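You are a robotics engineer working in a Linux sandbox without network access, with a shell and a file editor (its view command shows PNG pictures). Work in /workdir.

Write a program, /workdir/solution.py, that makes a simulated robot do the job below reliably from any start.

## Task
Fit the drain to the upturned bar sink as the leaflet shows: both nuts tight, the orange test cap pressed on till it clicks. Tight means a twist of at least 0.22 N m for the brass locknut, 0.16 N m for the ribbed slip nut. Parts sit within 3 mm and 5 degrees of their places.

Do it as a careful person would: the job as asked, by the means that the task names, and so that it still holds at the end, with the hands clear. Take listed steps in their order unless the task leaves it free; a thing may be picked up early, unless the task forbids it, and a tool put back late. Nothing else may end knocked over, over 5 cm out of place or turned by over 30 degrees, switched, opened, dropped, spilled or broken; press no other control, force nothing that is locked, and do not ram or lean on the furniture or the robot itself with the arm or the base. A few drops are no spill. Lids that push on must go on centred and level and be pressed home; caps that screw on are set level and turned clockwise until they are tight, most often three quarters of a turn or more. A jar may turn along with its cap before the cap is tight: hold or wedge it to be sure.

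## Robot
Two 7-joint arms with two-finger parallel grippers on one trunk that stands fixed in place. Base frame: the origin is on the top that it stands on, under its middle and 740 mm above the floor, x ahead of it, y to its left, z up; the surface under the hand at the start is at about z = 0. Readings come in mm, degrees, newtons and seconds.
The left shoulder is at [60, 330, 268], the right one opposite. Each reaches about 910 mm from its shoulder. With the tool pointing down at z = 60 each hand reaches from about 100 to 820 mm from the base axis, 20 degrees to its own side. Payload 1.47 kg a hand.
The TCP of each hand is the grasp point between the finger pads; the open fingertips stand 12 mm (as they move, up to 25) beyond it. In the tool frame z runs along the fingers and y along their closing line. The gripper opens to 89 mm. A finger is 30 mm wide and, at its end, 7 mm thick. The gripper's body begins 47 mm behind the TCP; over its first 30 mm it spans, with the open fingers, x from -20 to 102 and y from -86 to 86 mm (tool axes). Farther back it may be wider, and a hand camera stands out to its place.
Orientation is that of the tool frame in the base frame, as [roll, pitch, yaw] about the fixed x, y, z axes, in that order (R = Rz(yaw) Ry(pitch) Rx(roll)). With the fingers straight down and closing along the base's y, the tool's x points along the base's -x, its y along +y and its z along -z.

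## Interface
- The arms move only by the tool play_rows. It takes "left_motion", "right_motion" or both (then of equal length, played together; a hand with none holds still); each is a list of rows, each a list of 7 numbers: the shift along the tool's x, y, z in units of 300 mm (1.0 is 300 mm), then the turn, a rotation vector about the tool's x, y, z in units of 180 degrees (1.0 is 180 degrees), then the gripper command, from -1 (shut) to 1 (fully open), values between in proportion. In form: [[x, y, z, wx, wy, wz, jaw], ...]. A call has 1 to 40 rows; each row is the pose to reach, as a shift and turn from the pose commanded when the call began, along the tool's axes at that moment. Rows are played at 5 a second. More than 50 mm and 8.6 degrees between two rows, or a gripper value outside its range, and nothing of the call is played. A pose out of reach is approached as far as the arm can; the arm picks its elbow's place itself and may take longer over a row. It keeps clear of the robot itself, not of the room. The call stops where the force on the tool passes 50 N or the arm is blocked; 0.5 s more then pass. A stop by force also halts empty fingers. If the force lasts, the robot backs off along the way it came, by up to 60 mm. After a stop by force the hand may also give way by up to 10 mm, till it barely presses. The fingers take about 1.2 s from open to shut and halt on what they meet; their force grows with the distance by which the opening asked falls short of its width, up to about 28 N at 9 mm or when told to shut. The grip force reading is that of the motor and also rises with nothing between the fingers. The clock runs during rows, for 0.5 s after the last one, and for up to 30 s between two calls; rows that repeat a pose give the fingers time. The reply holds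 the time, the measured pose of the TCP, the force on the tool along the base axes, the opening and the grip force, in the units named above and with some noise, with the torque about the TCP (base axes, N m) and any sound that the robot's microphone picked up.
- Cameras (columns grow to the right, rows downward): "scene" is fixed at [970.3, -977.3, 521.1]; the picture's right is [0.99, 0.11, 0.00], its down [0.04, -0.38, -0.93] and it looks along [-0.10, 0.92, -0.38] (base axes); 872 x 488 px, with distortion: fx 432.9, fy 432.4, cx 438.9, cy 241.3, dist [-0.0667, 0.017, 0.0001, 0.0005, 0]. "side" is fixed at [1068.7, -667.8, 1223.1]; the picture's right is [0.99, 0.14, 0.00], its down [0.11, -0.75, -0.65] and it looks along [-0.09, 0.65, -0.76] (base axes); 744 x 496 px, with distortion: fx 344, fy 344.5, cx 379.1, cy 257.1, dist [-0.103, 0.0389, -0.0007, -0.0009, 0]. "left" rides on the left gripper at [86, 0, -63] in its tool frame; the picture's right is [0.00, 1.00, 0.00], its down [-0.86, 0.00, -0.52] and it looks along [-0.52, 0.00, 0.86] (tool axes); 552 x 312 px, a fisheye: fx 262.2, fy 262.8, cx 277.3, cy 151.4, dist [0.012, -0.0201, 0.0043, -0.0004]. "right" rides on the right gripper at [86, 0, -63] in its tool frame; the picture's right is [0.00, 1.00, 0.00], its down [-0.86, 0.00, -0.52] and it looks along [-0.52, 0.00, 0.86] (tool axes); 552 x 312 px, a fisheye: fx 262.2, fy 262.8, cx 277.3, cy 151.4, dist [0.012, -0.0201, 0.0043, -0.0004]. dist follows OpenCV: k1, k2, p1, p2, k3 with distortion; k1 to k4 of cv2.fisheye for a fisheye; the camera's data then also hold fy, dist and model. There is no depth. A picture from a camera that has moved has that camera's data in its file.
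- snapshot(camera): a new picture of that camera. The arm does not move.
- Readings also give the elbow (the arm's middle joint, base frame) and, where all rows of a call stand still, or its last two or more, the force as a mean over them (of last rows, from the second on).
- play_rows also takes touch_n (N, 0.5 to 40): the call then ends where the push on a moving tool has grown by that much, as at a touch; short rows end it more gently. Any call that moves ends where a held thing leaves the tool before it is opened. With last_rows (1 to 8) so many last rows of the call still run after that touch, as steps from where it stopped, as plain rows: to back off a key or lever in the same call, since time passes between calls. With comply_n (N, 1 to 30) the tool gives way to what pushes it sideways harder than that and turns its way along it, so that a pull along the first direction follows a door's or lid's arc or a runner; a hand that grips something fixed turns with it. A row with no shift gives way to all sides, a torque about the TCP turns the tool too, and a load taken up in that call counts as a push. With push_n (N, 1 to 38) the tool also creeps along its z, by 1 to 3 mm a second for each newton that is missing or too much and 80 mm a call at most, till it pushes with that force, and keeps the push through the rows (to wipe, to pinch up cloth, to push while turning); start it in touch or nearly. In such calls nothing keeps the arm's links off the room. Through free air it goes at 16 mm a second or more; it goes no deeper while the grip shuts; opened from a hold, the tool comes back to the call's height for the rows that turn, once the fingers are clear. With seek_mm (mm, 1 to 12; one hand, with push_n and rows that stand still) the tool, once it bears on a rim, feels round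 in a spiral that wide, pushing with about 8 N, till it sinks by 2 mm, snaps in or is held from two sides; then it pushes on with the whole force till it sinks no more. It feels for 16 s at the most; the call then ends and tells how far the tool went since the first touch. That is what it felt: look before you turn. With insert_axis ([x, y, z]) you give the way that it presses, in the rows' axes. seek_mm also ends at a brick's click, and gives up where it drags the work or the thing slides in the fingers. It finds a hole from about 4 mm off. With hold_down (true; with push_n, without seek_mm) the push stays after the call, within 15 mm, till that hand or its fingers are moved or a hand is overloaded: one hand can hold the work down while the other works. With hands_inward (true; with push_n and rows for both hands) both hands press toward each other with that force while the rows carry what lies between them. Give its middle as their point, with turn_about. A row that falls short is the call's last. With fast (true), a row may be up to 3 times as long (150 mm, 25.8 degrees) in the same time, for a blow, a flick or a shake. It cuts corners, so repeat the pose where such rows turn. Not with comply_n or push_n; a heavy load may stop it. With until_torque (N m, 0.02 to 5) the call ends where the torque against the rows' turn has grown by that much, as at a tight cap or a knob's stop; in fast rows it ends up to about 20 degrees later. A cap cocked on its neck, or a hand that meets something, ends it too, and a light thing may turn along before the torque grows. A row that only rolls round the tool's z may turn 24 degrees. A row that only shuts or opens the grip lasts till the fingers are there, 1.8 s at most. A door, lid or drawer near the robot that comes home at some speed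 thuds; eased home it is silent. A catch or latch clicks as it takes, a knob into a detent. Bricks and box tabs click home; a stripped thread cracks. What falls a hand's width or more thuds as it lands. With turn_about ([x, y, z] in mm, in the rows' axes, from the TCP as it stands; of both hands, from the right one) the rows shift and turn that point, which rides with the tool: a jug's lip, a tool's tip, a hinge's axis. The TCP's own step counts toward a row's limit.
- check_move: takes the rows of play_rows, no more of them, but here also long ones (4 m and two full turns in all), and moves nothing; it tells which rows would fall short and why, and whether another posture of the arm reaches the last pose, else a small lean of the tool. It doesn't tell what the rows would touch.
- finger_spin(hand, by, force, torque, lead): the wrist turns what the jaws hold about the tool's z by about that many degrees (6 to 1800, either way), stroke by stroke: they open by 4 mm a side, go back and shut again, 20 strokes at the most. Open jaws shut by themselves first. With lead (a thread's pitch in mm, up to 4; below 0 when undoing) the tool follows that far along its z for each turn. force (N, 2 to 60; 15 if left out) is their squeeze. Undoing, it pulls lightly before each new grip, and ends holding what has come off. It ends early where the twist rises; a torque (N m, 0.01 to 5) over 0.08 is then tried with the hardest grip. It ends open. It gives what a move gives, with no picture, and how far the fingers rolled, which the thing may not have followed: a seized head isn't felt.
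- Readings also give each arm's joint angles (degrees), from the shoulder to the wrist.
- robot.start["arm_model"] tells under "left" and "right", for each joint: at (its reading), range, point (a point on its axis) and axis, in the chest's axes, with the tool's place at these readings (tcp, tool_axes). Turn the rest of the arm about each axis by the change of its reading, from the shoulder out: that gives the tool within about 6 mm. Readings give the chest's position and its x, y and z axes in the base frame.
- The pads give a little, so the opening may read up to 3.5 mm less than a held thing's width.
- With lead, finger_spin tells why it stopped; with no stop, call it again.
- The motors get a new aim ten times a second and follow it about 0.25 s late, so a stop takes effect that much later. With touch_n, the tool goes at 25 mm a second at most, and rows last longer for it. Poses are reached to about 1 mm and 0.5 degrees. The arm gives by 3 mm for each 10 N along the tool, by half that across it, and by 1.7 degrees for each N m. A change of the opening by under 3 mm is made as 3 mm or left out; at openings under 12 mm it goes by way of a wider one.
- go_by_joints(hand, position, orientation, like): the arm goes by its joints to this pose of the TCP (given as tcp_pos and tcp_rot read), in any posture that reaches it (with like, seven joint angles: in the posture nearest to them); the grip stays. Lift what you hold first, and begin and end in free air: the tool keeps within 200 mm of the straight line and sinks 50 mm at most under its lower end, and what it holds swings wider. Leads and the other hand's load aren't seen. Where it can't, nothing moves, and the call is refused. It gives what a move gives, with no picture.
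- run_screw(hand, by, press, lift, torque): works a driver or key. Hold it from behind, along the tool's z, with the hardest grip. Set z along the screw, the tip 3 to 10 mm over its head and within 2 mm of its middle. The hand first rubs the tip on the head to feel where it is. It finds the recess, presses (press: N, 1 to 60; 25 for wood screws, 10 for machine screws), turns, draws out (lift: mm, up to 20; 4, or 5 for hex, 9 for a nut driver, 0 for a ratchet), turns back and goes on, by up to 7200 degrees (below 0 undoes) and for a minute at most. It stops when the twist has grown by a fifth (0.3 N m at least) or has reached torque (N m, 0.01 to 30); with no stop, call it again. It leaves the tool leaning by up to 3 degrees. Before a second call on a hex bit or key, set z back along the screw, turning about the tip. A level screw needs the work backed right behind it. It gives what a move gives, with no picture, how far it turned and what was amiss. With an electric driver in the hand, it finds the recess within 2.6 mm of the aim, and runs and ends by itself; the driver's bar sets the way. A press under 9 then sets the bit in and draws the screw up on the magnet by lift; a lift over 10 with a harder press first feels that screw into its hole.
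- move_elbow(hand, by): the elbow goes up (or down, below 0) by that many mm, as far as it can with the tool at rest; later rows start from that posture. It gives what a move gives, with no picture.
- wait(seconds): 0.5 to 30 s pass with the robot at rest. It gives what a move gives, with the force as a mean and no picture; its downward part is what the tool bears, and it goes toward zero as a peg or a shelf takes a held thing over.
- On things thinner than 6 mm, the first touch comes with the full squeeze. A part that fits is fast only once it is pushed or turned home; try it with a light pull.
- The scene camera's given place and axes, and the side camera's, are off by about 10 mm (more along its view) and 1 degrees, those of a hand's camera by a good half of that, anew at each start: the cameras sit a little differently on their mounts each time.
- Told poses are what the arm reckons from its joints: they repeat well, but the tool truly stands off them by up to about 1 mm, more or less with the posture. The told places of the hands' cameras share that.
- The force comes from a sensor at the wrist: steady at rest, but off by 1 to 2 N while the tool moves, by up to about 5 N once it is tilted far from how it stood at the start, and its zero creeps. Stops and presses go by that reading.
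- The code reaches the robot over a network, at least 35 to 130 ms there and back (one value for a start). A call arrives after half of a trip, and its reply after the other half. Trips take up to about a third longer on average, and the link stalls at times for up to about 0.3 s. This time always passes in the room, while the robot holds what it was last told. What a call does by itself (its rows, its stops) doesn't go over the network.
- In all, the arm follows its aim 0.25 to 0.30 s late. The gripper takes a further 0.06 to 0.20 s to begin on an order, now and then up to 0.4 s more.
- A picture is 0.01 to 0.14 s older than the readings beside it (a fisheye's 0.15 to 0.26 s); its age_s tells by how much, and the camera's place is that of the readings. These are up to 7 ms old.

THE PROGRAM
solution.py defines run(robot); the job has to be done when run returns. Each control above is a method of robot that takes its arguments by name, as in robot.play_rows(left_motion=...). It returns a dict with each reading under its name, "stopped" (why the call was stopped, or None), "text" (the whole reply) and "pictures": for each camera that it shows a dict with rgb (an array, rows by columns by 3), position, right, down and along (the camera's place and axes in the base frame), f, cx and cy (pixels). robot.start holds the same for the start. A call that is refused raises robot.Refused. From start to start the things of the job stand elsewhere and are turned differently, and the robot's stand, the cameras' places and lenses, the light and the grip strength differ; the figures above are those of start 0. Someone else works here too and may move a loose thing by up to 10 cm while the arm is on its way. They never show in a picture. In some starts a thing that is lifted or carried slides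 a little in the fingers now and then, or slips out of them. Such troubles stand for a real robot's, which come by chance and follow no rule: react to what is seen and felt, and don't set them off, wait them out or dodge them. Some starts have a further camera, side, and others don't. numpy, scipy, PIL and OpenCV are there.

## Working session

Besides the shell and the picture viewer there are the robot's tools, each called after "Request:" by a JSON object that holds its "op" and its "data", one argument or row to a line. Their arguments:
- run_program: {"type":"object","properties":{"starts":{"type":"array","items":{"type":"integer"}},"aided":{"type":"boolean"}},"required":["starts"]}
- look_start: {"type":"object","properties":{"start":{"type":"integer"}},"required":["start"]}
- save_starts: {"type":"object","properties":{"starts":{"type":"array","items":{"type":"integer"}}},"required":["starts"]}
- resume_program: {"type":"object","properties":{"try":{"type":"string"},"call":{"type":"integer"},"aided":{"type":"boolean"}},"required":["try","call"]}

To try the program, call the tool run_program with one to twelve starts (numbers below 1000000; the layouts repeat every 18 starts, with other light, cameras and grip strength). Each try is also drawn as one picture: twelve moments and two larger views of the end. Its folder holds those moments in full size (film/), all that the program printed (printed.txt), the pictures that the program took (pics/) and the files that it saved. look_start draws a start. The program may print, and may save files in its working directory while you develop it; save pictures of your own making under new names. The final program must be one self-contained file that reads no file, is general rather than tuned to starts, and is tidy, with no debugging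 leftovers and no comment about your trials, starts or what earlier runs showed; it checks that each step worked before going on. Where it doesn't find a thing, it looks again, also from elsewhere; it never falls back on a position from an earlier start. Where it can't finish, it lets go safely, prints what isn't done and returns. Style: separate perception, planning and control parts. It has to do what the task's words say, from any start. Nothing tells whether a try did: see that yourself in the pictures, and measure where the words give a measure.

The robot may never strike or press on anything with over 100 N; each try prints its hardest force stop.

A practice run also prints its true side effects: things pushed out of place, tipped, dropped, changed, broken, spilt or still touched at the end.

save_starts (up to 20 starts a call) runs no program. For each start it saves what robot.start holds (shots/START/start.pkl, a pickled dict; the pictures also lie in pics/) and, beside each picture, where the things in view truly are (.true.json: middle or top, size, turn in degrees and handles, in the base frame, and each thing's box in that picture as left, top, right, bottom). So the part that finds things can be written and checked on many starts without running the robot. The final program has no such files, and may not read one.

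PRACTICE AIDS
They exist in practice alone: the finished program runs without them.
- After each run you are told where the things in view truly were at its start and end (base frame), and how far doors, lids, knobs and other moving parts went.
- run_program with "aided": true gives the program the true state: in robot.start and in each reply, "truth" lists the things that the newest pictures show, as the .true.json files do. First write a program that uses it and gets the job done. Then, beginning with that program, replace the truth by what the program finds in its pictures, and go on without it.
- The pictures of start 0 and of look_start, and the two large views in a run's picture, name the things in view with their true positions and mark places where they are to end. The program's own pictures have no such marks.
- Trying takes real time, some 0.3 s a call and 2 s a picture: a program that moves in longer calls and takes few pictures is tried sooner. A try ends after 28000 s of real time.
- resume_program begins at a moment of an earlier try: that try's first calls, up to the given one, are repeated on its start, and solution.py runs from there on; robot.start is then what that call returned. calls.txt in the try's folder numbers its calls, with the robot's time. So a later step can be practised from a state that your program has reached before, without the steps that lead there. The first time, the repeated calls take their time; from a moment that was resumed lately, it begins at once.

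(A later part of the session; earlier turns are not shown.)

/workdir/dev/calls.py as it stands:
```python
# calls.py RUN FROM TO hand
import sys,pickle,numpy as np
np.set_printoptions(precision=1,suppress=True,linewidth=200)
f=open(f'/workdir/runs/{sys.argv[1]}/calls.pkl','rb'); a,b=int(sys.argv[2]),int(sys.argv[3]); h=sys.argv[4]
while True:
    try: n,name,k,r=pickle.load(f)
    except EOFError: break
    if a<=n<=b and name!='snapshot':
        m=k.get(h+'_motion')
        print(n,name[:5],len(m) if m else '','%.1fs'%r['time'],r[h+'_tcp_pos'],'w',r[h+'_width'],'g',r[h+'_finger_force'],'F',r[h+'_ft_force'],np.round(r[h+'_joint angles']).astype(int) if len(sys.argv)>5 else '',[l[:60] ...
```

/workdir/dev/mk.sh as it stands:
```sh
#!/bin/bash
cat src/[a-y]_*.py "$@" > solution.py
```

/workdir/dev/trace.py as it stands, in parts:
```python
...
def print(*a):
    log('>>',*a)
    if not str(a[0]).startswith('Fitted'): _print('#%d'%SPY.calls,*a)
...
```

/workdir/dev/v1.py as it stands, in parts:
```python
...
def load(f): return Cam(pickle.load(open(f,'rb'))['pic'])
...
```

Request:
{"op": "run_program", "data": {
  "starts": [180,181,182,183,184,185,186,187,188,189,190,191],
  "aided": true
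}}

```text
start 180: the program ran to its end; ended at 910 s after 596 calls; force stops 0; side effects: none; picture: runs/074_start180/film.png
truly, at the start (base frame, mm): upturned bar sink middle [492.0, 37.0, 70.0], turned -74.0 degrees; rubber gasket middle [609.0, -223.0, 23.0], turned 101.0 degrees; friction ring middle [544.0, -308.0, 22.0], turned 101.0 degrees; tailpiece washer middle [474.0, 485.0, 6.0], turned 35.0 degrees; flanged tailpiece middle [472.0, 310.0, 47.0], turned 163.0 degrees; brass locknut middle [452.0, -255.0, 27.0], turned 101.0 degrees; ribbed slip nut middle [633.0, 443.0, 9.0], turned -54.0 degrees; test cap middle [346.0, 393.0, 10.0], turned -162.0 degrees; leaflet middle [199.0, -36.0, 133.0], turned 90.0 degrees
truly, at the end (base frame, mm): upturned bar sink middle [489.0, 34.0, 70.0], turned -74.0 degrees; rubber gasket middle [489.0, 35.0, 102.0], turned 177.0 degrees; friction ring middle [489.0, 34.0, 105.0], turned 178.0 degrees; tailpiece washer middle [490.0, 35.0, 141.0], turned 35.0 degrees; flanged tailpiece middle [490.0, 35.0, 180.0], turned 133.0 degrees; brass locknut middle [489.0, 34.0, 111.0], turned -164.0 degrees; ribbed slip nut middle [489.0, 34.0, 140.0], turned -136.0 degrees; test cap middle [490.0, 35.0, 212.0], turned 128.0 degrees; pipe board middle [490.0, 360.0, 15.0], turned 90.0 degrees; ring board middle [537.0, -273.0, 11.0], turned 101.0 degrees
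truly, parts that move: teal box front wall turns from 90 (shut) to 0 (open) degrees: 0 at the start, 0 to 0 on the way, 0 at the end
#264 Setback: the fingers did not close on the tailpiece washer.
#278 Setback: the tailpiece washer is no longer where it was.
done 7/7, 55 pictures, cpu 70s, wall 1458s

start 181: the program ran to its end; ended at 1905 s after 1109 calls; force stops 0; side effects: drain seal on the floor; picture: runs/074_start181/film.png
truly, at the start (base frame, mm): upturned bar sink middle [479.0, 4.0, 70.0], turned -168.0 degrees; rubber gasket middle [583.0, -278.0, 23.0], turned 88.0 degrees; friction ring middle [500.0, -344.0, 22.0], turned 88.0 degrees; tailpiece washer middle [584.0, 227.0, 8.0], turned -32.0 degrees; flanged tailpiece middle [318.0, 363.0, 17.0], turned 88.0 degrees; brass locknut middle [423.0, -271.0, 27.0], turned 88.0 degrees; ribbed slip nut middle [610.0, 446.0, 9.0], turned 179.0 degrees; test cap middle [543.0, 315.0, 19.0], turned 102.0 degrees; leaflet middle [190.0, 51.0, 133.0], turned 88.0 degrees; pipe board middle [466.0, 308.0, 15.0], turned 96.0 degrees
truly, at the end (base frame, mm): upturned bar sink middle [479.0, 6.0, 70.0], turned -171.0 degrees; rubber gasket middle [479.0, 7.0, 102.0], turned -11.0 degrees; friction ring middle [478.0, 6.0, 105.0], turned 5.0 degrees; tailpiece washer middle [562.0, -19.0, -734.0], turned -123.0 degrees; flanged tailpiece middle [318.0, 363.0, 17.0], turned 88.0 degrees; brass locknut middle [479.0, 6.0, 111.0], turned 152.0 degrees; ribbed slip nut middle [610.0, 446.0, 9.0], turned 179.0 degrees; test cap middle [543.0, 315.0, 19.0], turned 102.0 degrees; ring board middle [501.0, -309.0, 11.0], turned 88.0 degrees; pipe board middle [466.0, 308.0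, 15.0], turned 96.0 degrees
#353 Setback: the left arm was stopped: stopped (left hand): the held thing left the tool; the commanded pose is now the measured one.
#353 Setback: the tailpiece washer is not in the hand.
#383 Setback: the tailpiece washer is no longer where it was.
#456 Setback: the tailpiece washer is no longer where it was.
#511 Setback: the tailpiece washer is no longer where it was.
#569 Setback: the tailpiece washer was not found.
#636 Setback: the tailpiece washer was not found.
#687 Setback: the tailpiece washer was not found.
#744 Setback: the tailpiece washer was not found.
#822 Setback: the tailpiece washer is no longer where it was.
#870 Setback: the tailpiece washer was not found.
#918 Setback: the tailpiece washer was not found.
#983 Setback: the tailpiece washer is no longer where it was.
#1047 Setback: the tailpiece washer is no longer where it was.
#1100 Stopped: the tailpiece washer is no longer where it was. Not done: tailpiece washer, tailpiece, slip nut, test cap.
done 3/7, 181 pictures, cpu 625s, wall 2525s

start 182: the program ran to its end; ended at 951 s after 629 calls; force stops 0; side effects: none; picture: runs/074_start182/film.png
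truly, at the start (base frame, mm): upturned bar sink middle [493.0, 123.0, 70.0], turned -21.0 degrees; rubber gasket middle [604.0, -173.0, 23.0], turned 96.0 degrees; friction ring middle [532.0, -251.0, 22.0], turned 96.0 degrees; tailpiece washer middle [373.0, 339.0, 6.0], turned 138.0 degrees; flanged tailpiece middle [350.0, 439.0, 38.0], turned -62.0 degrees; brass locknut middle [445.0, -190.0, 27.0], turned 96.0 degrees; ribbed slip nut middle [554.0, 548.0, 9.0], turned 114.0 degrees; test cap middle [634.0, 412.0, 10.0], turned 178.0 degrees; leaflet middle [197.0, 28.0, 133.0], turned 90.0 degrees
truly, at the end (base frame, mm): upturned bar sink middle [494.0, 120.0, 70.0], turned -24.0 degrees; rubber gasket middle [493.0, 119.0, 102.0], turned 176.0 degrees; friction ring middle [494.0, 121.0, 105.0], turned 173.0 degrees; flanged tailpiece middle [494.0, 121.0, 180.0], turned -168.0 degrees; brass locknut middle [494.0, 120.0, 111.0], turned -167.0 degrees; ribbed slip nut middle [494.0, 120.0, 140.0], turned -158.0 degrees; test cap middle [494.0, 121.0, 212.0], turned 144.0 degrees; pipe board middle [490.0, 412.0, 15.0], turned 89.0 degrees
#549 Setback: the test cap is no longer where it was.
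done 7/7, 54 pictures, cpu 76s, wall 1525s

start 183: the program ran to its end; ended at 1252 s after 837 calls; force stops 0; side effects: none; picture: runs/074_start183/film.png
truly, at the start (base frame, mm): upturned bar sink middle [497.0, 12.0, 70.0], turned 99.0 degrees; rubber gasket middle [543.0, -245.0, 23.0], turned 107.0 degrees; friction ring middle [488.0, -335.0, 22.0], turned 107.0 degrees; tailpiece washer middle [400.0, 307.0, 6.0], turned -47.0 degrees; flanged tailpiece middle [510.0, 258.0, 17.0], turned 162.0 degrees; brass locknut middle [390.0, -292.0, 27.0], turned 107.0 degrees; ribbed slip nut middle [367.0, 418.0, 9.0], turned -86.0 degrees; test cap middle [618.0, 353.0, 16.0], turned 163.0 degrees; leaflet middle [179.0, -22.0, 133.0], turned 95.0 degrees; pipe board middle [517.0, 399.0, 15.0], turned 80.0 degrees; ring board middle [477.0, -302.0, 11.0], turned 107.0 degrees
truly, at the end (base frame, mm): upturned bar sink middle [498.0, 9.0, 70.0], turned 98.0 degrees; rubber gasket middle [498.0, 8.0, 102.0], turned 18.0 degrees; friction ring middle [498.0, 8.0, 105.0], turned 12.0 degrees; tailpiece washer middle [498.0, 9.0, 141.0], turned -100.0 degrees; flanged tailpiece middle [498.0, 9.0, 180.0], turned 60.0 degrees; brass locknut middle [498.0, 9.0, 111.0], turned 179.0 degrees; ribbed slip nut middle [498.0, 9.0, 140.0], turned -176.0 degrees; test cap middle [498.0, 9.0, 212.0], turned 23.0 degrees; pipe board middle [517.0, 399.0, 15.0], turned 80.0 degrees; ring board middle [477.0, -302.0, 11.0], turned 107.0 degrees
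#292 Setback: the right arm was stopped: stopped (right hand): the held thing left the tool; the commanded pose is now the measured one.
#293 Setback: the tailpiece washer is not in the hand.
#329 Setback: no safe way there was found.
done 7/7, 69 pictures, cpu 100s, wall 1887s

start 184: the program ran to its end; ended at 1021 s after 664 calls; force stops 0; side effects: none; picture: runs/074_start184/film.png
truly, at the start (base frame, mm): upturned bar sink middle [420.0, 36.0, 70.0], turned 51.0 degrees; rubber gasket middle [280.0, -229.0, 23.0], turned 45.0 degrees; friction ring middle [174.0, -221.0, 22.0], turned 45.0 degrees; tailpiece washer middle [680.0, 70.0, 6.0], turned -172.0 degrees; flanged tailpiece middle [476.0, 290.0, 17.0], turned -126.0 degrees; brass locknut middle [168.0, -115.0, 27.0], turned 45.0 degrees; ribbed slip nut middle [718.0, 267.0, 15.0], turned -118.0 degrees; test cap middle [588.0, 177.0, 19.0], turned 101.0 degrees; leaflet middle [281.0, 324.0, 133.0], turned 46.0 degrees; ring board middle [199.0, -196.0, 11.0], turned 45.0 degrees
truly, at the end (base frame, mm): upturned bar sink middle [421.0, 38.0, 70.0], turned 48.0 degrees; rubber gasket middle [421.0, 38.0, 102.0], turned 171.0 degrees; friction ring middle [420.0, 38.0, 105.0], turned -4.0 degrees; flanged tailpiece middle [421.0, 37.0, 180.0], turned -46.0 degrees; brass locknut middle [421.0, 38.0, 111.0], turned -25.0 degrees; ribbed slip nut middle [421.0, 38.0, 140.0], turned -126.0 degrees; test cap middle [421.0, 37.0, 212.0], turned 114.0 degrees; pipe board middle [618.0, 230.0, 15.0], turned 47.0 degrees; leaflet middle [281.0, 324.0, 133.0], turned 46.0 degrees
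#172 Setback: the locknut is no longer where it was.
#395 Setback: the left arm was stopped: stopped (left hand): the held thing left the tool; the commanded pose is now the measured one.
#395 Setback: the tailpiece is not in the hand.
done 7/7, 66 pictures, cpu 87s, wall 1482s

start 185: the program ran to its end; ended at 1053 s after 685 calls; force stops 0; side effects: none; picture: runs/074_start185/film.png
truly, at the start (base frame, mm): upturned bar sink middle [512.0, 29.0, 70.0], turned 161.0 degrees; rubber gasket middle [559.0, -258.0, 23.0], turned 82.0 degrees; friction ring middle [471.0, -317.0, 22.0], turned 82.0 degrees; tailpiece washer middle [386.0, 319.0, 11.0], turned 130.0 degrees; flanged tailpiece middle [549.0, 218.0, 17.0], turned -5.0 degrees; brass locknut middle [401.0, -237.0, 27.0], turned 82.0 degrees; ribbed slip nut middle [635.0, 463.0, 9.0], turned 164.0 degrees; test cap middle [467.0, 263.0, 16.0], turned -70.0 degrees; leaflet middle [192.0, 26.0, 133.0], turned 89.0 degrees; pipe board middle [490.0, 360.0, 15.0], turned 90.0 degrees; ring board middle [475.0, -282.0, 11.0], turned 82.0 degrees
truly, at the end (base frame, mm): upturned bar sink middle [512.0, 32.0, 70.0], turned 159.0 degrees; rubber gasket middle [513.0, 31.0, 102.0], turned -2.0 degrees; friction ring middle [513.0, 32.0, 105.0], turned -175.0 degrees; tailpiece washer middle [513.0, 32.0, 141.0], turned 165.0 degrees; flanged tailpiece middle [513.0, 32.0, 180.0], turned -45.0 degrees; brass locknut middle [512.0, 32.0, 111.0], turned 154.0 degrees; ribbed slip nut middle [512.0, 32.0, 140.0], turned -134.0 degrees; test cap middle [513.0, 32.0, 212.0], turned -144.0 degrees; pipe board middle [490.0, 360.0, 15.0], turned 90.0 degrees; ring board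 middle [476.0, -282.0, 11.0], turned 82.0 degrees
truly, parts that move: teal box left front ear turns from 90 (shut) to 0 (open) degrees: 0 at the start, 0 to 0 on the way, 0 at the end; teal box front wall turns from 90 (shut) to 0 (open) degrees: 0 at the start, 0 to 0 on the way, 0 at the end
#613 Setback: the test cap is no longer where it was.
done 7/7, 61 pictures, cpu 85s, wall 1520s

start 186: the program ran to its end; ended at 936 s after 618 calls; force stops 0; side effects: none; picture: runs/074_start186/film.png
truly, at the start (base frame, mm): upturned bar sink middle [479.0, 42.0, 70.0], turned 86.0 degrees; rubber gasket middle [589.0, -205.0, 23.0], turned 98.0 degrees; friction ring middle [519.0, -286.0, 22.0], turned 98.0 degrees; tailpiece washer middle [503.0, 228.0, 6.0], turned 54.0 degrees; flanged tailpiece middle [557.0, 467.0, 38.0], turned 13.0 degrees; brass locknut middle [431.0, -227.0, 27.0], turned 98.0 degrees; ribbed slip nut middle [350.0, 413.0, 9.0], turned 178.0 degrees; test cap middle [528.0, 395.0, 19.0], turned 75.0 degrees; leaflet middle [187.0, -16.0, 133.0], turned 91.0 degrees; ring board middle [515.0, -251.0, 11.0], turned 98.0 degrees; pipe board middle [490.0, 360.0, 15.0], turned 90.0 degrees
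truly, at the end (base frame, mm): upturned bar sink middle [475.0, 39.0, 70.0], turned 83.0 degrees; rubber gasket middle [476.0, 39.0, 102.0], turned 166.0 degrees; friction ring middle [475.0, 39.0, 105.0], turned 174.0 degrees; tailpiece washer middle [475.0, 39.0, 141.0], turned -38.0 degrees; flanged tailpiece middle [475.0, 39.0, 180.0], turned 54.0 degrees; brass locknut middle [475.0, 39.0, 111.0], turned -168.0 degrees; ribbed slip nut middle [475.0, 39.0, 140.0], turned 73.0 degrees; test cap middle [475.0, 39.0, 212.0], turned 136.0 degrees; pipe board middle [490.0, 360.0, 15.0], turned 90.0 degrees; ring board middle [515.0, -251.0, 11.0], turned 98.0 degrees
#330 Setback: the tailpiece is no longer where it was.
done 7/7, 56 pictures, cpu 73s, wall 1419s

start 187: the program ran to its end; ended at 1108 s after 720 calls; force stops 0; side effects: none; picture: runs/074_start187/film.png
truly, at the start (base frame, mm): upturned bar sink middle [516.0, 9.0, 70.0], turned 91.0 degrees; rubber gasket middle [569.0, -235.0, 23.0], turned 101.0 degrees; friction ring middle [504.0, -320.0, 22.0], turned 101.0 degrees; tailpiece washer middle [349.0, 229.0, 6.0], turned 169.0 degrees; flanged tailpiece middle [426.0, 484.0, 17.0], turned 168.0 degrees; brass locknut middle [412.0, -267.0, 27.0], turned 101.0 degrees; ribbed slip nut middle [606.0, 267.0, 13.0], turned 97.0 degrees; test cap middle [632.0, 356.0, 10.0], turned 92.0 degrees; leaflet middle [212.0, -58.0, 133.0], turned 84.0 degrees; ring board middle [497.0, -285.0, 11.0], turned 101.0 degrees
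truly, at the end (base frame, mm): upturned bar sink middle [515.0, 10.0, 70.0], turned 91.0 degrees; rubber gasket middle [514.0, 9.0, 102.0], turned -171.0 degrees; friction ring middle [515.0, 10.0, 105.0], turned -175.0 degrees; tailpiece washer middle [515.0, 10.0, 141.0], turned 44.0 degrees; flanged tailpiece middle [515.0, 10.0, 180.0], turned 46.0 degrees; brass locknut middle [515.0, 10.0, 111.0], turned 46.0 degrees; ribbed slip nut middle [515.0, 10.0, 140.0], turned 162.0 degrees; test cap middle [515.0, 10.0, 212.0], turned 46.0 degrees; pipe board middle [490.0, 360.0, 15.0], turned 90.0 degrees; ring board middle [498.0, -285.0, 11.0], turned 101.0 degrees
#172 Setback: the right arm was stopped: stopped in row 3 (right hand): the held thing left the tool; the commanded pose is now the measured one.
#173 Setback: the right arm was stopped: stopped in row 1 (right hand): the held thing left the tool; the commanded pose is now the measured one.
#173 Setback: the locknut is not in the hand.
#282 Setback: the locknut did not take the thread.
done 7/7, 65 pictures, cpu 91s, wall 1651s

start 188: the program ran to its end; ended at 993 s after 668 calls; force stops 0; side effects: none; picture: runs/074_start188/film.png
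truly, at the start (base frame, mm): upturned bar sink middle [498.0, 78.0, 70.0], turned -107.0 degrees; rubber gasket middle [569.0, -175.0, 23.0], turned 87.0 degrees; friction ring middle [485.0, -240.0, 22.0], turned 87.0 degrees; tailpiece washer middle [496.0, 395.0, 15.0], turned -85.0 degrees; flanged tailpiece middle [350.0, 403.0, 17.0], turned 85.0 degrees; brass locknut middle [410.0, -166.0, 27.0], turned 87.0 degrees; ribbed slip nut middle [349.0, 296.0, 9.0], turned -27.0 degrees; test cap middle [632.0, 343.0, 10.0], turned -113.0 degrees; leaflet middle [215.0, -10.0, 133.0], turned 90.0 degrees; ring board middle [487.0, -205.0, 11.0], turned 87.0 degrees; pipe board middle [490.0, 360.0, 15.0], turned 90.0 degrees
truly, at the end (base frame, mm): upturned bar sink middle [500.0, 77.0, 70.0], turned -108.0 degrees; rubber gasket middle [499.0, 77.0, 102.0], turned -178.0 degrees; friction ring middle [501.0, 77.0, 105.0], turned 177.0 degrees; tailpiece washer middle [500.0, 77.0, 141.0], turned -163.0 degrees; flanged tailpiece middle [500.0, 77.0, 180.0], turned 129.0 degrees; brass locknut middle [500.0, 77.0, 111.0], turned 156.0 degrees; ribbed slip nut middle [500.0, 77.0, 140.0], turned -141.0 degrees; test cap middle [500.0, 77.0, 212.0], turned -68.0 degrees; pipe board middle [490.0, 360.0, 15.0], turned 90.0 degrees
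#378 Setback: the left arm was stopped: stopped in row 3 (left hand): the held thing left the tool; the commanded pose is now the measured one.
#379 Setback: the tailpiece is not in the hand.
done 7/7, 61 pictures, cpu 91s, wall 1506s

start 189: the program ran to its end; ended at 901 s after 617 calls; force stops 0; side effects: none; picture: runs/074_start189/film.png
truly, at the start (base frame, mm): upturned bar sink middle [497.0, 30.0, 70.0], turned 165.0 degrees; rubber gasket middle [579.0, -245.0, 23.0], turned 108.0 degrees; friction ring middle [525.0, -336.0, 22.0], turned 108.0 degrees; tailpiece washer middle [624.0, 468.0, 6.0], turned -16.0 degrees; flanged tailpiece middle [393.0, 527.0, 17.0], turned 24.0 degrees; brass locknut middle [427.0, -295.0, 27.0], turned 108.0 degrees; ribbed slip nut middle [529.0, 482.0, 18.0], turned -94.0 degrees; test cap middle [493.0, 262.0, 10.0], turned -30.0 degrees; leaflet middle [197.0, -42.0, 133.0], turned 87.0 degrees; ring board middle [514.0, -303.0, 11.0], turned 108.0 degrees
truly, at the end (base frame, mm): upturned bar sink middle [495.0, 30.0, 70.0], turned 160.0 degrees; rubber gasket middle [494.0, 31.0, 102.0], turned -169.0 degrees; friction ring middle [495.0, 30.0, 105.0], turned -176.0 degrees; tailpiece washer middle [495.0, 31.0, 141.0], turned -50.0 degrees; flanged tailpiece middle [495.0, 31.0, 180.0], turned -170.0 degrees; brass locknut middle [495.0, 30.0, 111.0], turned 174.0 degrees; ribbed slip nut middle [495.0, 30.0, 140.0], turned -174.0 degrees; test cap middle [495.0, 31.0, 212.0], turned -64.0 degrees; pipe board middle [509.0, 399.0, 15.0], turned 94.0 degrees; ring board middle [514.0, -303.0, 11.0], turned 108.0 degrees
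done 7/7, 53 pictures, cpu 63s, wall 1362s

start 190: the program ran to its end; ended at 964 s after 623 calls; force stops 0; side effects: none; picture: runs/074_start190/film.png
truly, at the start (base frame, mm): upturned bar sink middle [476.0, 30.0, 70.0], turned 104.0 degrees; rubber gasket middle [590.0, -233.0, 23.0], turned 103.0 degrees; friction ring middle [528.0, -319.0, 22.0], turned 103.0 degrees; tailpiece washer middle [376.0, 274.0, 6.0], turned 117.0 degrees; flanged tailpiece middle [419.0, 507.0, 18.0], turned 3.0 degrees; brass locknut middle [434.0, -269.0, 27.0], turned 103.0 degrees; ribbed slip nut middle [623.0, 234.0, 9.0], turned 1.0 degrees; test cap middle [554.0, 492.0, 10.0], turned -22.0 degrees; leaflet middle [170.0, -30.0, 133.0], turned 87.0 degrees; pipe board middle [490.0, 360.0, 15.0], turned 90.0 degrees; ring board middle [520.0, -285.0, 11.0], turned 103.0 degrees
truly, at the end (base frame, mm): upturned bar sink middle [475.0, 30.0, 70.0], turned 102.0 degrees; rubber gasket middle [474.0, 30.0, 102.0], turned 178.0 degrees; friction ring middle [474.0, 30.0, 105.0], turned 177.0 degrees; tailpiece washer middle [475.0, 30.0, 141.0], turned -47.0 degrees; flanged tailpiece middle [475.0, 30.0, 180.0], turned 82.0 degrees; brass locknut middle [475.0, 30.0, 111.0], turned -164.0 degrees; ribbed slip nut middle [475.0, 30.0, 140.0], turned -101.0 degrees; test cap middle [475.0, 30.0, 212.0], turned -82.0 degrees; pipe board middle [490.0, 360.0, 15.0], turned 90.0 degrees; ring board middle [520.0, -285.0, 11.0], turned 103.0 degrees
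done 7/7, 53 pictures, cpu 67s, wall 1459s

start 191: the program ran to its end; ended at 913 s after 579 calls; force stops 0; side effects: none; picture: runs/074_start191/film.png
truly, at the start (base frame, mm): upturned bar sink middle [491.0, 17.0, 70.0], turned 74.0 degrees; rubber gasket middle [629.0, -254.0, 23.0], turned 90.0 degrees; friction ring middle [550.0, -325.0, 22.0], turned 90.0 degrees; tailpiece washer middle [543.0, 307.0, 15.0], turned 160.0 degrees; flanged tailpiece middle [440.0, 341.0, 47.0], turned 84.0 degrees; brass locknut middle [469.0, -255.0, 27.0], turned 90.0 degrees; ribbed slip nut middle [533.0, 378.0, 18.0], turned -106.0 degrees; test cap middle [364.0, 303.0, 16.0], turned 105.0 degrees; leaflet middle [193.0, -4.0, 133.0], turned 85.0 degrees; pipe board middle [486.0, 320.0, 15.0], turned 68.0 degrees; ring board middle [549.0, -290.0, 11.0], turned 90.0 degrees
truly, at the end (base frame, mm): upturned bar sink middle [489.0, 14.0, 70.0], turned 72.0 degrees; rubber gasket middle [489.0, 14.0, 102.0], turned 30.0 degrees; friction ring middle [490.0, 13.0, 105.0], turned 67.0 degrees; tailpiece washer middle [489.0, 14.0, 141.0], turned 91.0 degrees; flanged tailpiece middle [489.0, 14.0, 180.0], turned 33.0 degrees; brass locknut middle [489.0, 14.0, 111.0], turned 150.0 degrees; ribbed slip nut middle [489.0, 14.0, 140.0], turned -172.0 degrees; test cap middle [489.0, 14.0, 212.0], turned 84.0 degrees; ring board middle [549.0, -290.0, 11.0], turned 90.0 degrees; pipe board middle [486.0, 320.0, 15.0], turned 68.0 degrees
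#520 Setback: the test cap is no longer where it was.
done 7/7, 54 pictures, cpu 69s, wall 1505s
```

```bash
cd /workdir; python dev/calls.py 074_start181 340 356 left | cut -c1-150; grep -v "note_loose\|find_board\|sight_on_sink" runs/074_start181/log.txt | awk -F'[# ]' '$2>=335 && $2<=400' | cut -c1-170; python - <<'E'
import pickle,glob
last=None
for f in sorted(glob.glob('/workdir/runs/074_start181/p_*.pkl'))[30:60]:
    r=pickle.load(open(f,'rb'))['read']
    for x in r.get('truth') or []:
        if 'washer' in x['name'] and x['centre']!=last: last=x['centre']; print(f[-14:],r['time'],x['centre'],x['tilt'])
E
```

```text
340 play_ 1 454.9s [583.0, 227.8, 30.2] w 37.7 g 27.9 F [-0.6, -0.8, 0.0]  
341 play_ 4 456.3s [582.6, 228.4, 54.9] w 37.7 g 27.8 F [-0.5, -1.1, -0.2]  
342 play_ 2 457.3s [581.4, 232.2, 104.1] w 37.7 g 28.1 F [-0.4, -1.0, -0.6]  
343 wait  458.4s [581.5, 232.7, 104.5] w 37.7 g 27.8 F [-0.5, -0.9, -0.1]  
345 go_by  461.3s [581.6, 232.3, 104.5] w 37.7 g 28.2 F [-0.2, -0.8, -0.3]  
346 go_by  463.5s [581.6, 232.4, 104.4] w 37.7 g 27.9 F [-0.5, -0.7, -0.3]  
347 go_by  465.0s [581.9, 231.9, 104.5] w 37.7 g 27.8 F [-0.3, -0.7, -0.3]  
348 go_by  466.4s [581.8, 231.9, 104.5] w 37.7 g 27.6 F [-0.1, -0.8, -0.2]  
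349 go_by  468.3s [581.8, 232.4, 104.5] w 37.7 g 27.7 F [-0.2, -0.9, -0.3]  
350 go_by  469.4s [581.8, 232.3, 104.5] w 37.7 g 27.6 F [-0.2, -1.0, -0.2]  
351 go_by  470.8s [581.9, 232.3, 104.5] w 37.7 g 27.6 F [-0.4, -0.9, -0.4]  
352 go_by  472.0s [590.9, 227.1, 115.8] w 37.7 g 27.9 F [-0.6, -1.3, -0.4]  
353 go_by  473.3s [601.4, 208.3, 136.2] w 0.0 g 18.7 F [-0.8, -0.8, -0.4]  ['heard: thud', 'stopped (left hand): the held thing left the tool; the com
354 go_by  475.0s [637.1, 203.1, 214.2] w 0.0 g 18.9 F [-0.3, -0.9, -0.7]  ['heard: thud']
355 go_by  476.6s [661.8, 208.3, 298.1] w 0.0 g 18.8 F [0.1, -0.5, -1.0]  
356 wait  477.6s [661.8, 208.2, 297.8] w 0.0 g 18.9 F [0.2, -0.6, -0.8]  
#339 p29 454s feel False left [582.7 228.1  29.8] F[-0.3 -0.6 -0.4] w53.5 short 0.2 
#344 p30 458s sight_held tailpiece washer from [-0.3 -0.  21.6] ax12.0 to [-0.2  0.4 22.4] t167.3 y-40 s=1.41 ax12.5 | err [-1.   1.2 -0.2] t8 
#351 p30 471s park True right 
#353 p30 473s    stopped go_by_joints stopped (left hand): the held thing left the tool; the commanded pose is now the measured one
#353 p30 473s    text go_by_joints ['heard: thud', 'stopped (left hand): the held thing left the tool; the commanded pose is now the measured one']
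#353 p30 473s >> Setback: the left arm was stopped: stopped (left hand): the held thing left the tool; the commanded pose is now the measured one.
#353 p30 473s >> Setback: the tailpiece washer is not in the hand.
#354 p30 475s    text go_by_joints ['heard: thud']
#355 p30 477s start left c8/6 q[-136  -21  141   86   13   65    4] [661.7 208.3 298.3] t168.0 y0 
#358 p31 482s start left c7/6 q[-138  -23  142   84   13   66    4] [667.9 207.5 298.3] t168.0 y0 
#361 p32 488s start left c13/12 q[-136  -18  128   94   14   76  -11] [598.  337.  279.3] t180.0 y0 
#365 p33 496s start right c3/0 q[ 32  17   4  90 -19  55  44] [605.3   7.5 304.3] t156.0 y0 
#369 p34 505s start left c8/6 q[-156  -23  136   85   21   67  -23] [666.9 437.5 298.3] t168.0 y0 
#373 p35 511s start right c3/0 q[ 47  42   7  56 -17  99 -37] [478.4  91.6 232.2] t160.0 y90 
#376 p36 514s sight_stack [479.1   8.3 140. ] t0.0 y12 s=0.66| err [ 0.1  2.3 -0. ] t0 y-171.0 
#376 p36 514s sight_on_stack locknut [479.    8.2 111.1] t0.4 y107 s=1.57| err [-0.   2.2  0.1] t0 y152.0 
#376 p36 514s is_still_seated True 
#381 p36 522s start right c8/6 q[ 47  25  18 102  -9  55  69] [316.5 175.  130.2] t180.0 y0 
#383 p37 523s sight_again tailpiece washer [292.7 156.1  23.3] t46.0 y12 s=0.61| err [-269.3  175.1  757.3] t180 y-123.0 
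#383 p37 523s >> Setback: the tailpiece washer is no longer where it was.
#390 p37 533s park True right 
#391 p37 535s park True left 
#393 p37 540s start right c3/0 q[ 68   4 -24  81 -15  78  44] [495.9   8.3 463.1] t156.0 y0 
#399 p38 548s start right c3/0 q[ 63   8 -36  76  26  86 -61] [479.1  25.1 463.1] t156.0 y90 
p_031_left.pkl 477.6 [562.0, -19.0, -734.0] 180
```

```bash
cd /workdir && python dev/sum.py 074 2>&1 | grep "==\|end #" | cut -c1-200 | paste - - | sed 's/== 074_start//' | cut -c1-190; grep -v "note_loose\|find_board\|sight_on_sink" runs/074_start180/log.txt | awk -F'[# ]' '$2>=250 && $2<=280' | cut -c1-150;  grep -v "note_loose\|find_board\|sight_on_sink" runs/074_start183/log.txt | awk -F'[# ]' '$2>=300 && $2<=400' | cut -c1-150 | head -40
```

```text
180	   T1448(.30 .85 .63) rel0.39 T1442(.24 .40 .36) rel0.36 p50:swing | min again 0.98 held 1.48 stack 0.52 on_stack 1.28 rod 13.00 | end #596 p55 910s
181	   T1441(.13 .61 .49) rel0.22 T1445(.23 .79 .58) rel0.25 T1446(.01 .59 .65) rel0.20 T1447(.02 .80 .78) rel0.66 | min again 0.42 held 1.41 stack 0.55 on_stack 1.50 on_sink 0.51 | end #110
182	   T1451(.34 1.01 .54) rel0.49 T1436(.25 .54 .52) rel0.33 | min again 0.09 held 1.03 stack 0.44 on_stack 1.34 | end #629 p54 951s
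183	   T1464(.11 .73 .64) rel0.60 p35:examine p42:examine T188(.06 .06 .05)no T258(.00 .02 .04)no T328(.01 -.00 .04)no T459(.02 .04 .04)no T529(.05 .04 .07)no T780(-.03 -.01 .00)no T910(-.03
184	   p17:tamp T1444(.25 .74 .66) rel0.45 p40:examine T1441(.25 .29 .25) rel0.24 | min again 0.92 held 1.44 stack 0.53 on_stack 1.44 | end #664 p66 1021s
185	   p17:tamp T1444(.29 .90 .75) rel0.50 p36:examine p43:probes1 p44:probes4 T1440(.23 .29 .29) rel0.23 | min again 0.19 held 1.21 stack 0.43 on_stack 1.43 | end #685 p61 1053s
186	   T1449(.35 .78 .79) rel0.33 p45:probes1 p46:probes4 T1434(.04 .76 .74) rel0.70 | min again 0.33 held 1.13 stack 0.42 on_stack 1.34 | end #618 p56 936s
187	   p35:hand_over cpu13 T1447(.56 .47 .56) rel0.32 p55:probes1 p56:probes2 T1435(.15 .28 .26) rel0.09 T1442(.22 .47 .46) rel0.41 | min again 1.25 held 1.05 stack 0.43 on_stack 1.44 | end 
188	   T1443(.35 .80 .50) rel0.45 p34:examine p45:probes1 p46:probes4 p51:probes1 p52:probes5 T1437(.25 .41 .36) rel0.44 | min again 1.26 held 1.07 stack 0.48 on_stack 1.44 | end #668 p61 99
189	   p17:tamp T1463(.24 .55 .63) rel0.12 T1467(.24 .80 .74) rel0.60 T1439(.27 .25 .24) rel0.22 | min again 1.20 held 0.92 stack 0.37 on_stack 1.39 | end #617 p53 901s
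190	   p17:tamp T1448(.20 .57 .50) rel0.32 T1437(.28 .29 .30) rel0.28 | min again 1.23 held 1.15 stack 0.43 on_stack 1.39 | end #623 p53 964s
191	   T1446(.13 .79 .58) rel0.35 p29:examine T1435(.22 .31 .28) rel0.14 T1440(.26 .70 .69) rel0.63 | min again 0.24 held 1.08 stack 0.46 on_stack 1.43 | end #579 p54 913s
#252 p27 367s start left c19/17 q[-145  -14  118  121   21   61   67] [475.7 476.5  34.8] t171.0 y106 
#255 p28 370s sight_again tailpiece washer [474.2 484.7   6.2] t0.0 y4 s=1.33| err [ 0.2 -0.3  0.2] t0 y35.0 
#255 p28 370s look_closer [474.2 484.7   6.2] t0.0 y4 
#255 p28 370s nearby_grasp opt c11 [473.  489.   28.2] t168.0 y105 
#259 p29 374s sight_again tailpiece washer [474.7 484.7   6.2] t0.0 y4 s=1.40| err [ 0.7 -0.3  0.2] t0 y35.0 
#259 p29 374s look_closer [474.5 484.7   6.3] t0.0 y4 
#259 p29 374s nearby_grasp opt c11 [473.4 489.1  28.2] t168.0 y105 
#261 p29 380s feel False left [473.8 489.2  28.4] F[0.9 0.7 0.1] w53.6 short 0.5 
#264 p29 384s >> Setback: the fingers did not close on the tailpiece washer.
#269 p29 391s start right c8/6 q[ 37  33  16  68 -14  86 -38] [489.7  93.4 247.2] t172.0 y90 
#272 p30 393s sight_stack [489.7  36.7 140. ] t0.0 y16 s=0.57| err [-1.3 -0.3  0. ] t0 y-74.0 
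#272 p30 393s sight_on_stack locknut [489.8  36.7 111.1] t0.0 y105 s=1.28| err [-1.2 -0.3  0.1] t0 y-164.0 
#272 p30 393s is_still_seated True 
#276 p30 400s start left c23/21 q[-141  -29  115  112   22   69  145] [479.1 484.7  28.2] t168.0 y180 
#278 p31 401s sight_again tailpiece washer [521.7 492.5  10.1] t19.9 y-0 s=0.98| err [-4.3  0.5  4.1] t0 y37.0 
#278 p31 401s >> Setback: the tailpiece washer is no longer where it was.
#279 p31 404s start right c8/4 q[ 67  42 -23  58  -2  93 -57] [467.8 118.4 232.2] t160.0 y105 
#302 p31 447s start right c6/4 q[ 69  38 -28  67  -1  89 -60] [474.5  91.3 232.2] t160.0 y105 
#305 p32 450s sight_stack [496.5   9.3 140. ] t0.0 y9 s=0.62| err [-0.5 -1.7  0. ] t0 y98.0 
#305 p32 450s sight_on_stack locknut [496.5   9.3 111.2] t0.1 y89 s=1.61| err [-0.5 -1.7  0.2] t0 y179.0 
#305 p32 450s is_still_seated True 
#307 p32 455s park True right 
#310 p32 458s start left c51/34 q[-111  -24   98  124   39   71  -40] [465.7 293.5  33.5] t162.4 y-8 
#313 p33 461s sight_again tailpiece washer [464.2 288.6   6.2] t0.0 y0 s=1.28| err [ 0.2 -0.4  0.2] t0 y-123.0 
#313 p33 461s look_closer [464.2 288.6   6.2] t0.0 y0 
#313 p33 461s nearby_grasp None 
#316 p33 467s park True left 
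#319 p33 471s start right c13/6 q[ 93  63 -54  64  29  58  52] [437.4 288.6 122.1] t156.0 y0 
#321 p34 472s sight_again tailpiece washer [462.9 286.9   6.2] t0.0 y0 s=1.22| err [-1.1 -2.1  0.2] t0 y-123.0 
#321 p34 472s look_closer [462.9 286.9   6.2] t0.0 y0 
#327 p34 482s start right c12/6 q[ 79  49 -39  78  57  52 -68] [462.9 260.2 122.1] t156.0 y90 
#329 p35 483s sight_again tailpiece washer [463.1 286.9   6.2] t0.0 y0 s=1.21| err [-0.9 -2.1  0.2] t0 y-123.0 
#329 p35 483s look_closer [463.  286.9   6.2] t0.0 y0 
#329 p35 483s examine None [3s]
#329 p35 483s >> Setback: no safe way there was found.
#332 p35 490s park True right 
#333 p35 491s park True left 
#335 p35 494s start right c3/0 q[102  14 -70  78   0  77  34] [513.4   9.3 463.1] t156.0 y0 
#341 p36 503s start right c4/0 q[ 78  18 -62  70  39  92 -68] [496.5  26.1 463.1] t156.0 y90 
#343 p37 504s find_sink ([496.6   9.  140. ] t0.0 y8, 0.80) 
#344 p37 506s park True left 
#347 p37 511s start right c14/9 q[ 58  39   4  56 -16  64  35] [460.3 285.4 304.3] t156.0 y30 
#352 p38 518s start right c6/4 q[ 57  35  -9  67 -11  89 -54] [474.7  90.6 232.2] t160.0 y105 
#355 p39 521s sight_stack [496.4   9.6 140. ] t0.0 y8 s=0.62| err [-0.6 -1.4 -0. ] t0 y98.0 
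#355 p39 521s sight_on_stack locknut [496.3   9.6 111.2] t0.1 y89 s=1.60| err [-0.7 -1.4  0.2] t0 y179.0 
#355 p39 521s is_still_seated True 
#357 p39 528s park True right 
#359 p39 531s rodgap 14 go_by_joints [-151.   -3.  155.  125.    5.   61.   21.]
#359 p39 531s start left c85/35 q[-162   -3  166  125    4   61   22] [461.9 285.9  37.2] t170.7 y20 
#361 p40 532s sight_again tailpiece washer [464.5 288.7   6.2] t0.0 y2 s=1.30| err [ 0.5 -0.3  0.2] t0 y-123.0 
#361 p40 532s look_closer [464.6 288.7   6.2] t0.0 y2 
#361 p40 532s nearby_grasp None 
#363 p40 538s park True left 
#366 p40 542s start right c13/6 q[ 93  63 -54  64  29  58  52] [437.9 288.7 122.1] t156.0 y0 
#368 p41 543s sight_again tailpiece washer [463.  286.8   6.2] t0.0 y-2 s=1.21| err [-1.  -2.2  0.2] t0 y-123.0 
#368 p41 543s look_closer [463.  287.    7.6] t7.5 y-2 
#373 p41 552s start right c12/6 q[ 79  49 -39  78  57  52 -68] [463.  260.3 123.4] t156.0 y90 
```

```bash
cd /workdir && dev/mk.sh && wc solution.py && awk 'length>120' solution.py | wc -l && grep -n -i "trace\|pickle\|open(\|truth" solution.py | head -20; python -m pyflakes solution.py 2>&1 | head; python dev/fake.py 17 1 2>&1 | tail -5
```

```text
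  2831  16366 143147 solution.py
0
1173:    def trace(tree):
1192:            route = trace(trees[0])[::-1] + trace(trees[1])[1:]
python3.13: No module named pyflakes
17 7 calls 275 24s vi:L4/0 vi:L2/0 vi:L1/0 vi:L2/0 go:R4/0 pl:R3/0 go:L4/0 pl:L2/0 go:L7/5 pl:L2/0 st:R3/0 go:L19/1 pl:L3/0 go:R15/11 pl:R3/0 go:L8/0 pl:L2/0 st:R5/0 go:L30/11 pl:L3/0 pr:L1/0
1 7 calls 293 27s pi:R27/3 vi:L13/12 vi:L17/15 vi:L7/6 vi:L14/10 go:R18/0 pl:R3/0 go:R2/0 pl:R3/0 go:R15/12 pl:R2/0 st:R3/0 go:L14/11 pl:L12/0 go:L3/0 pl:L4/0 go:L12/11 pl:L3/0 st:R9/0 go:L12/11 pl:L2/0 pr:R3/0
```

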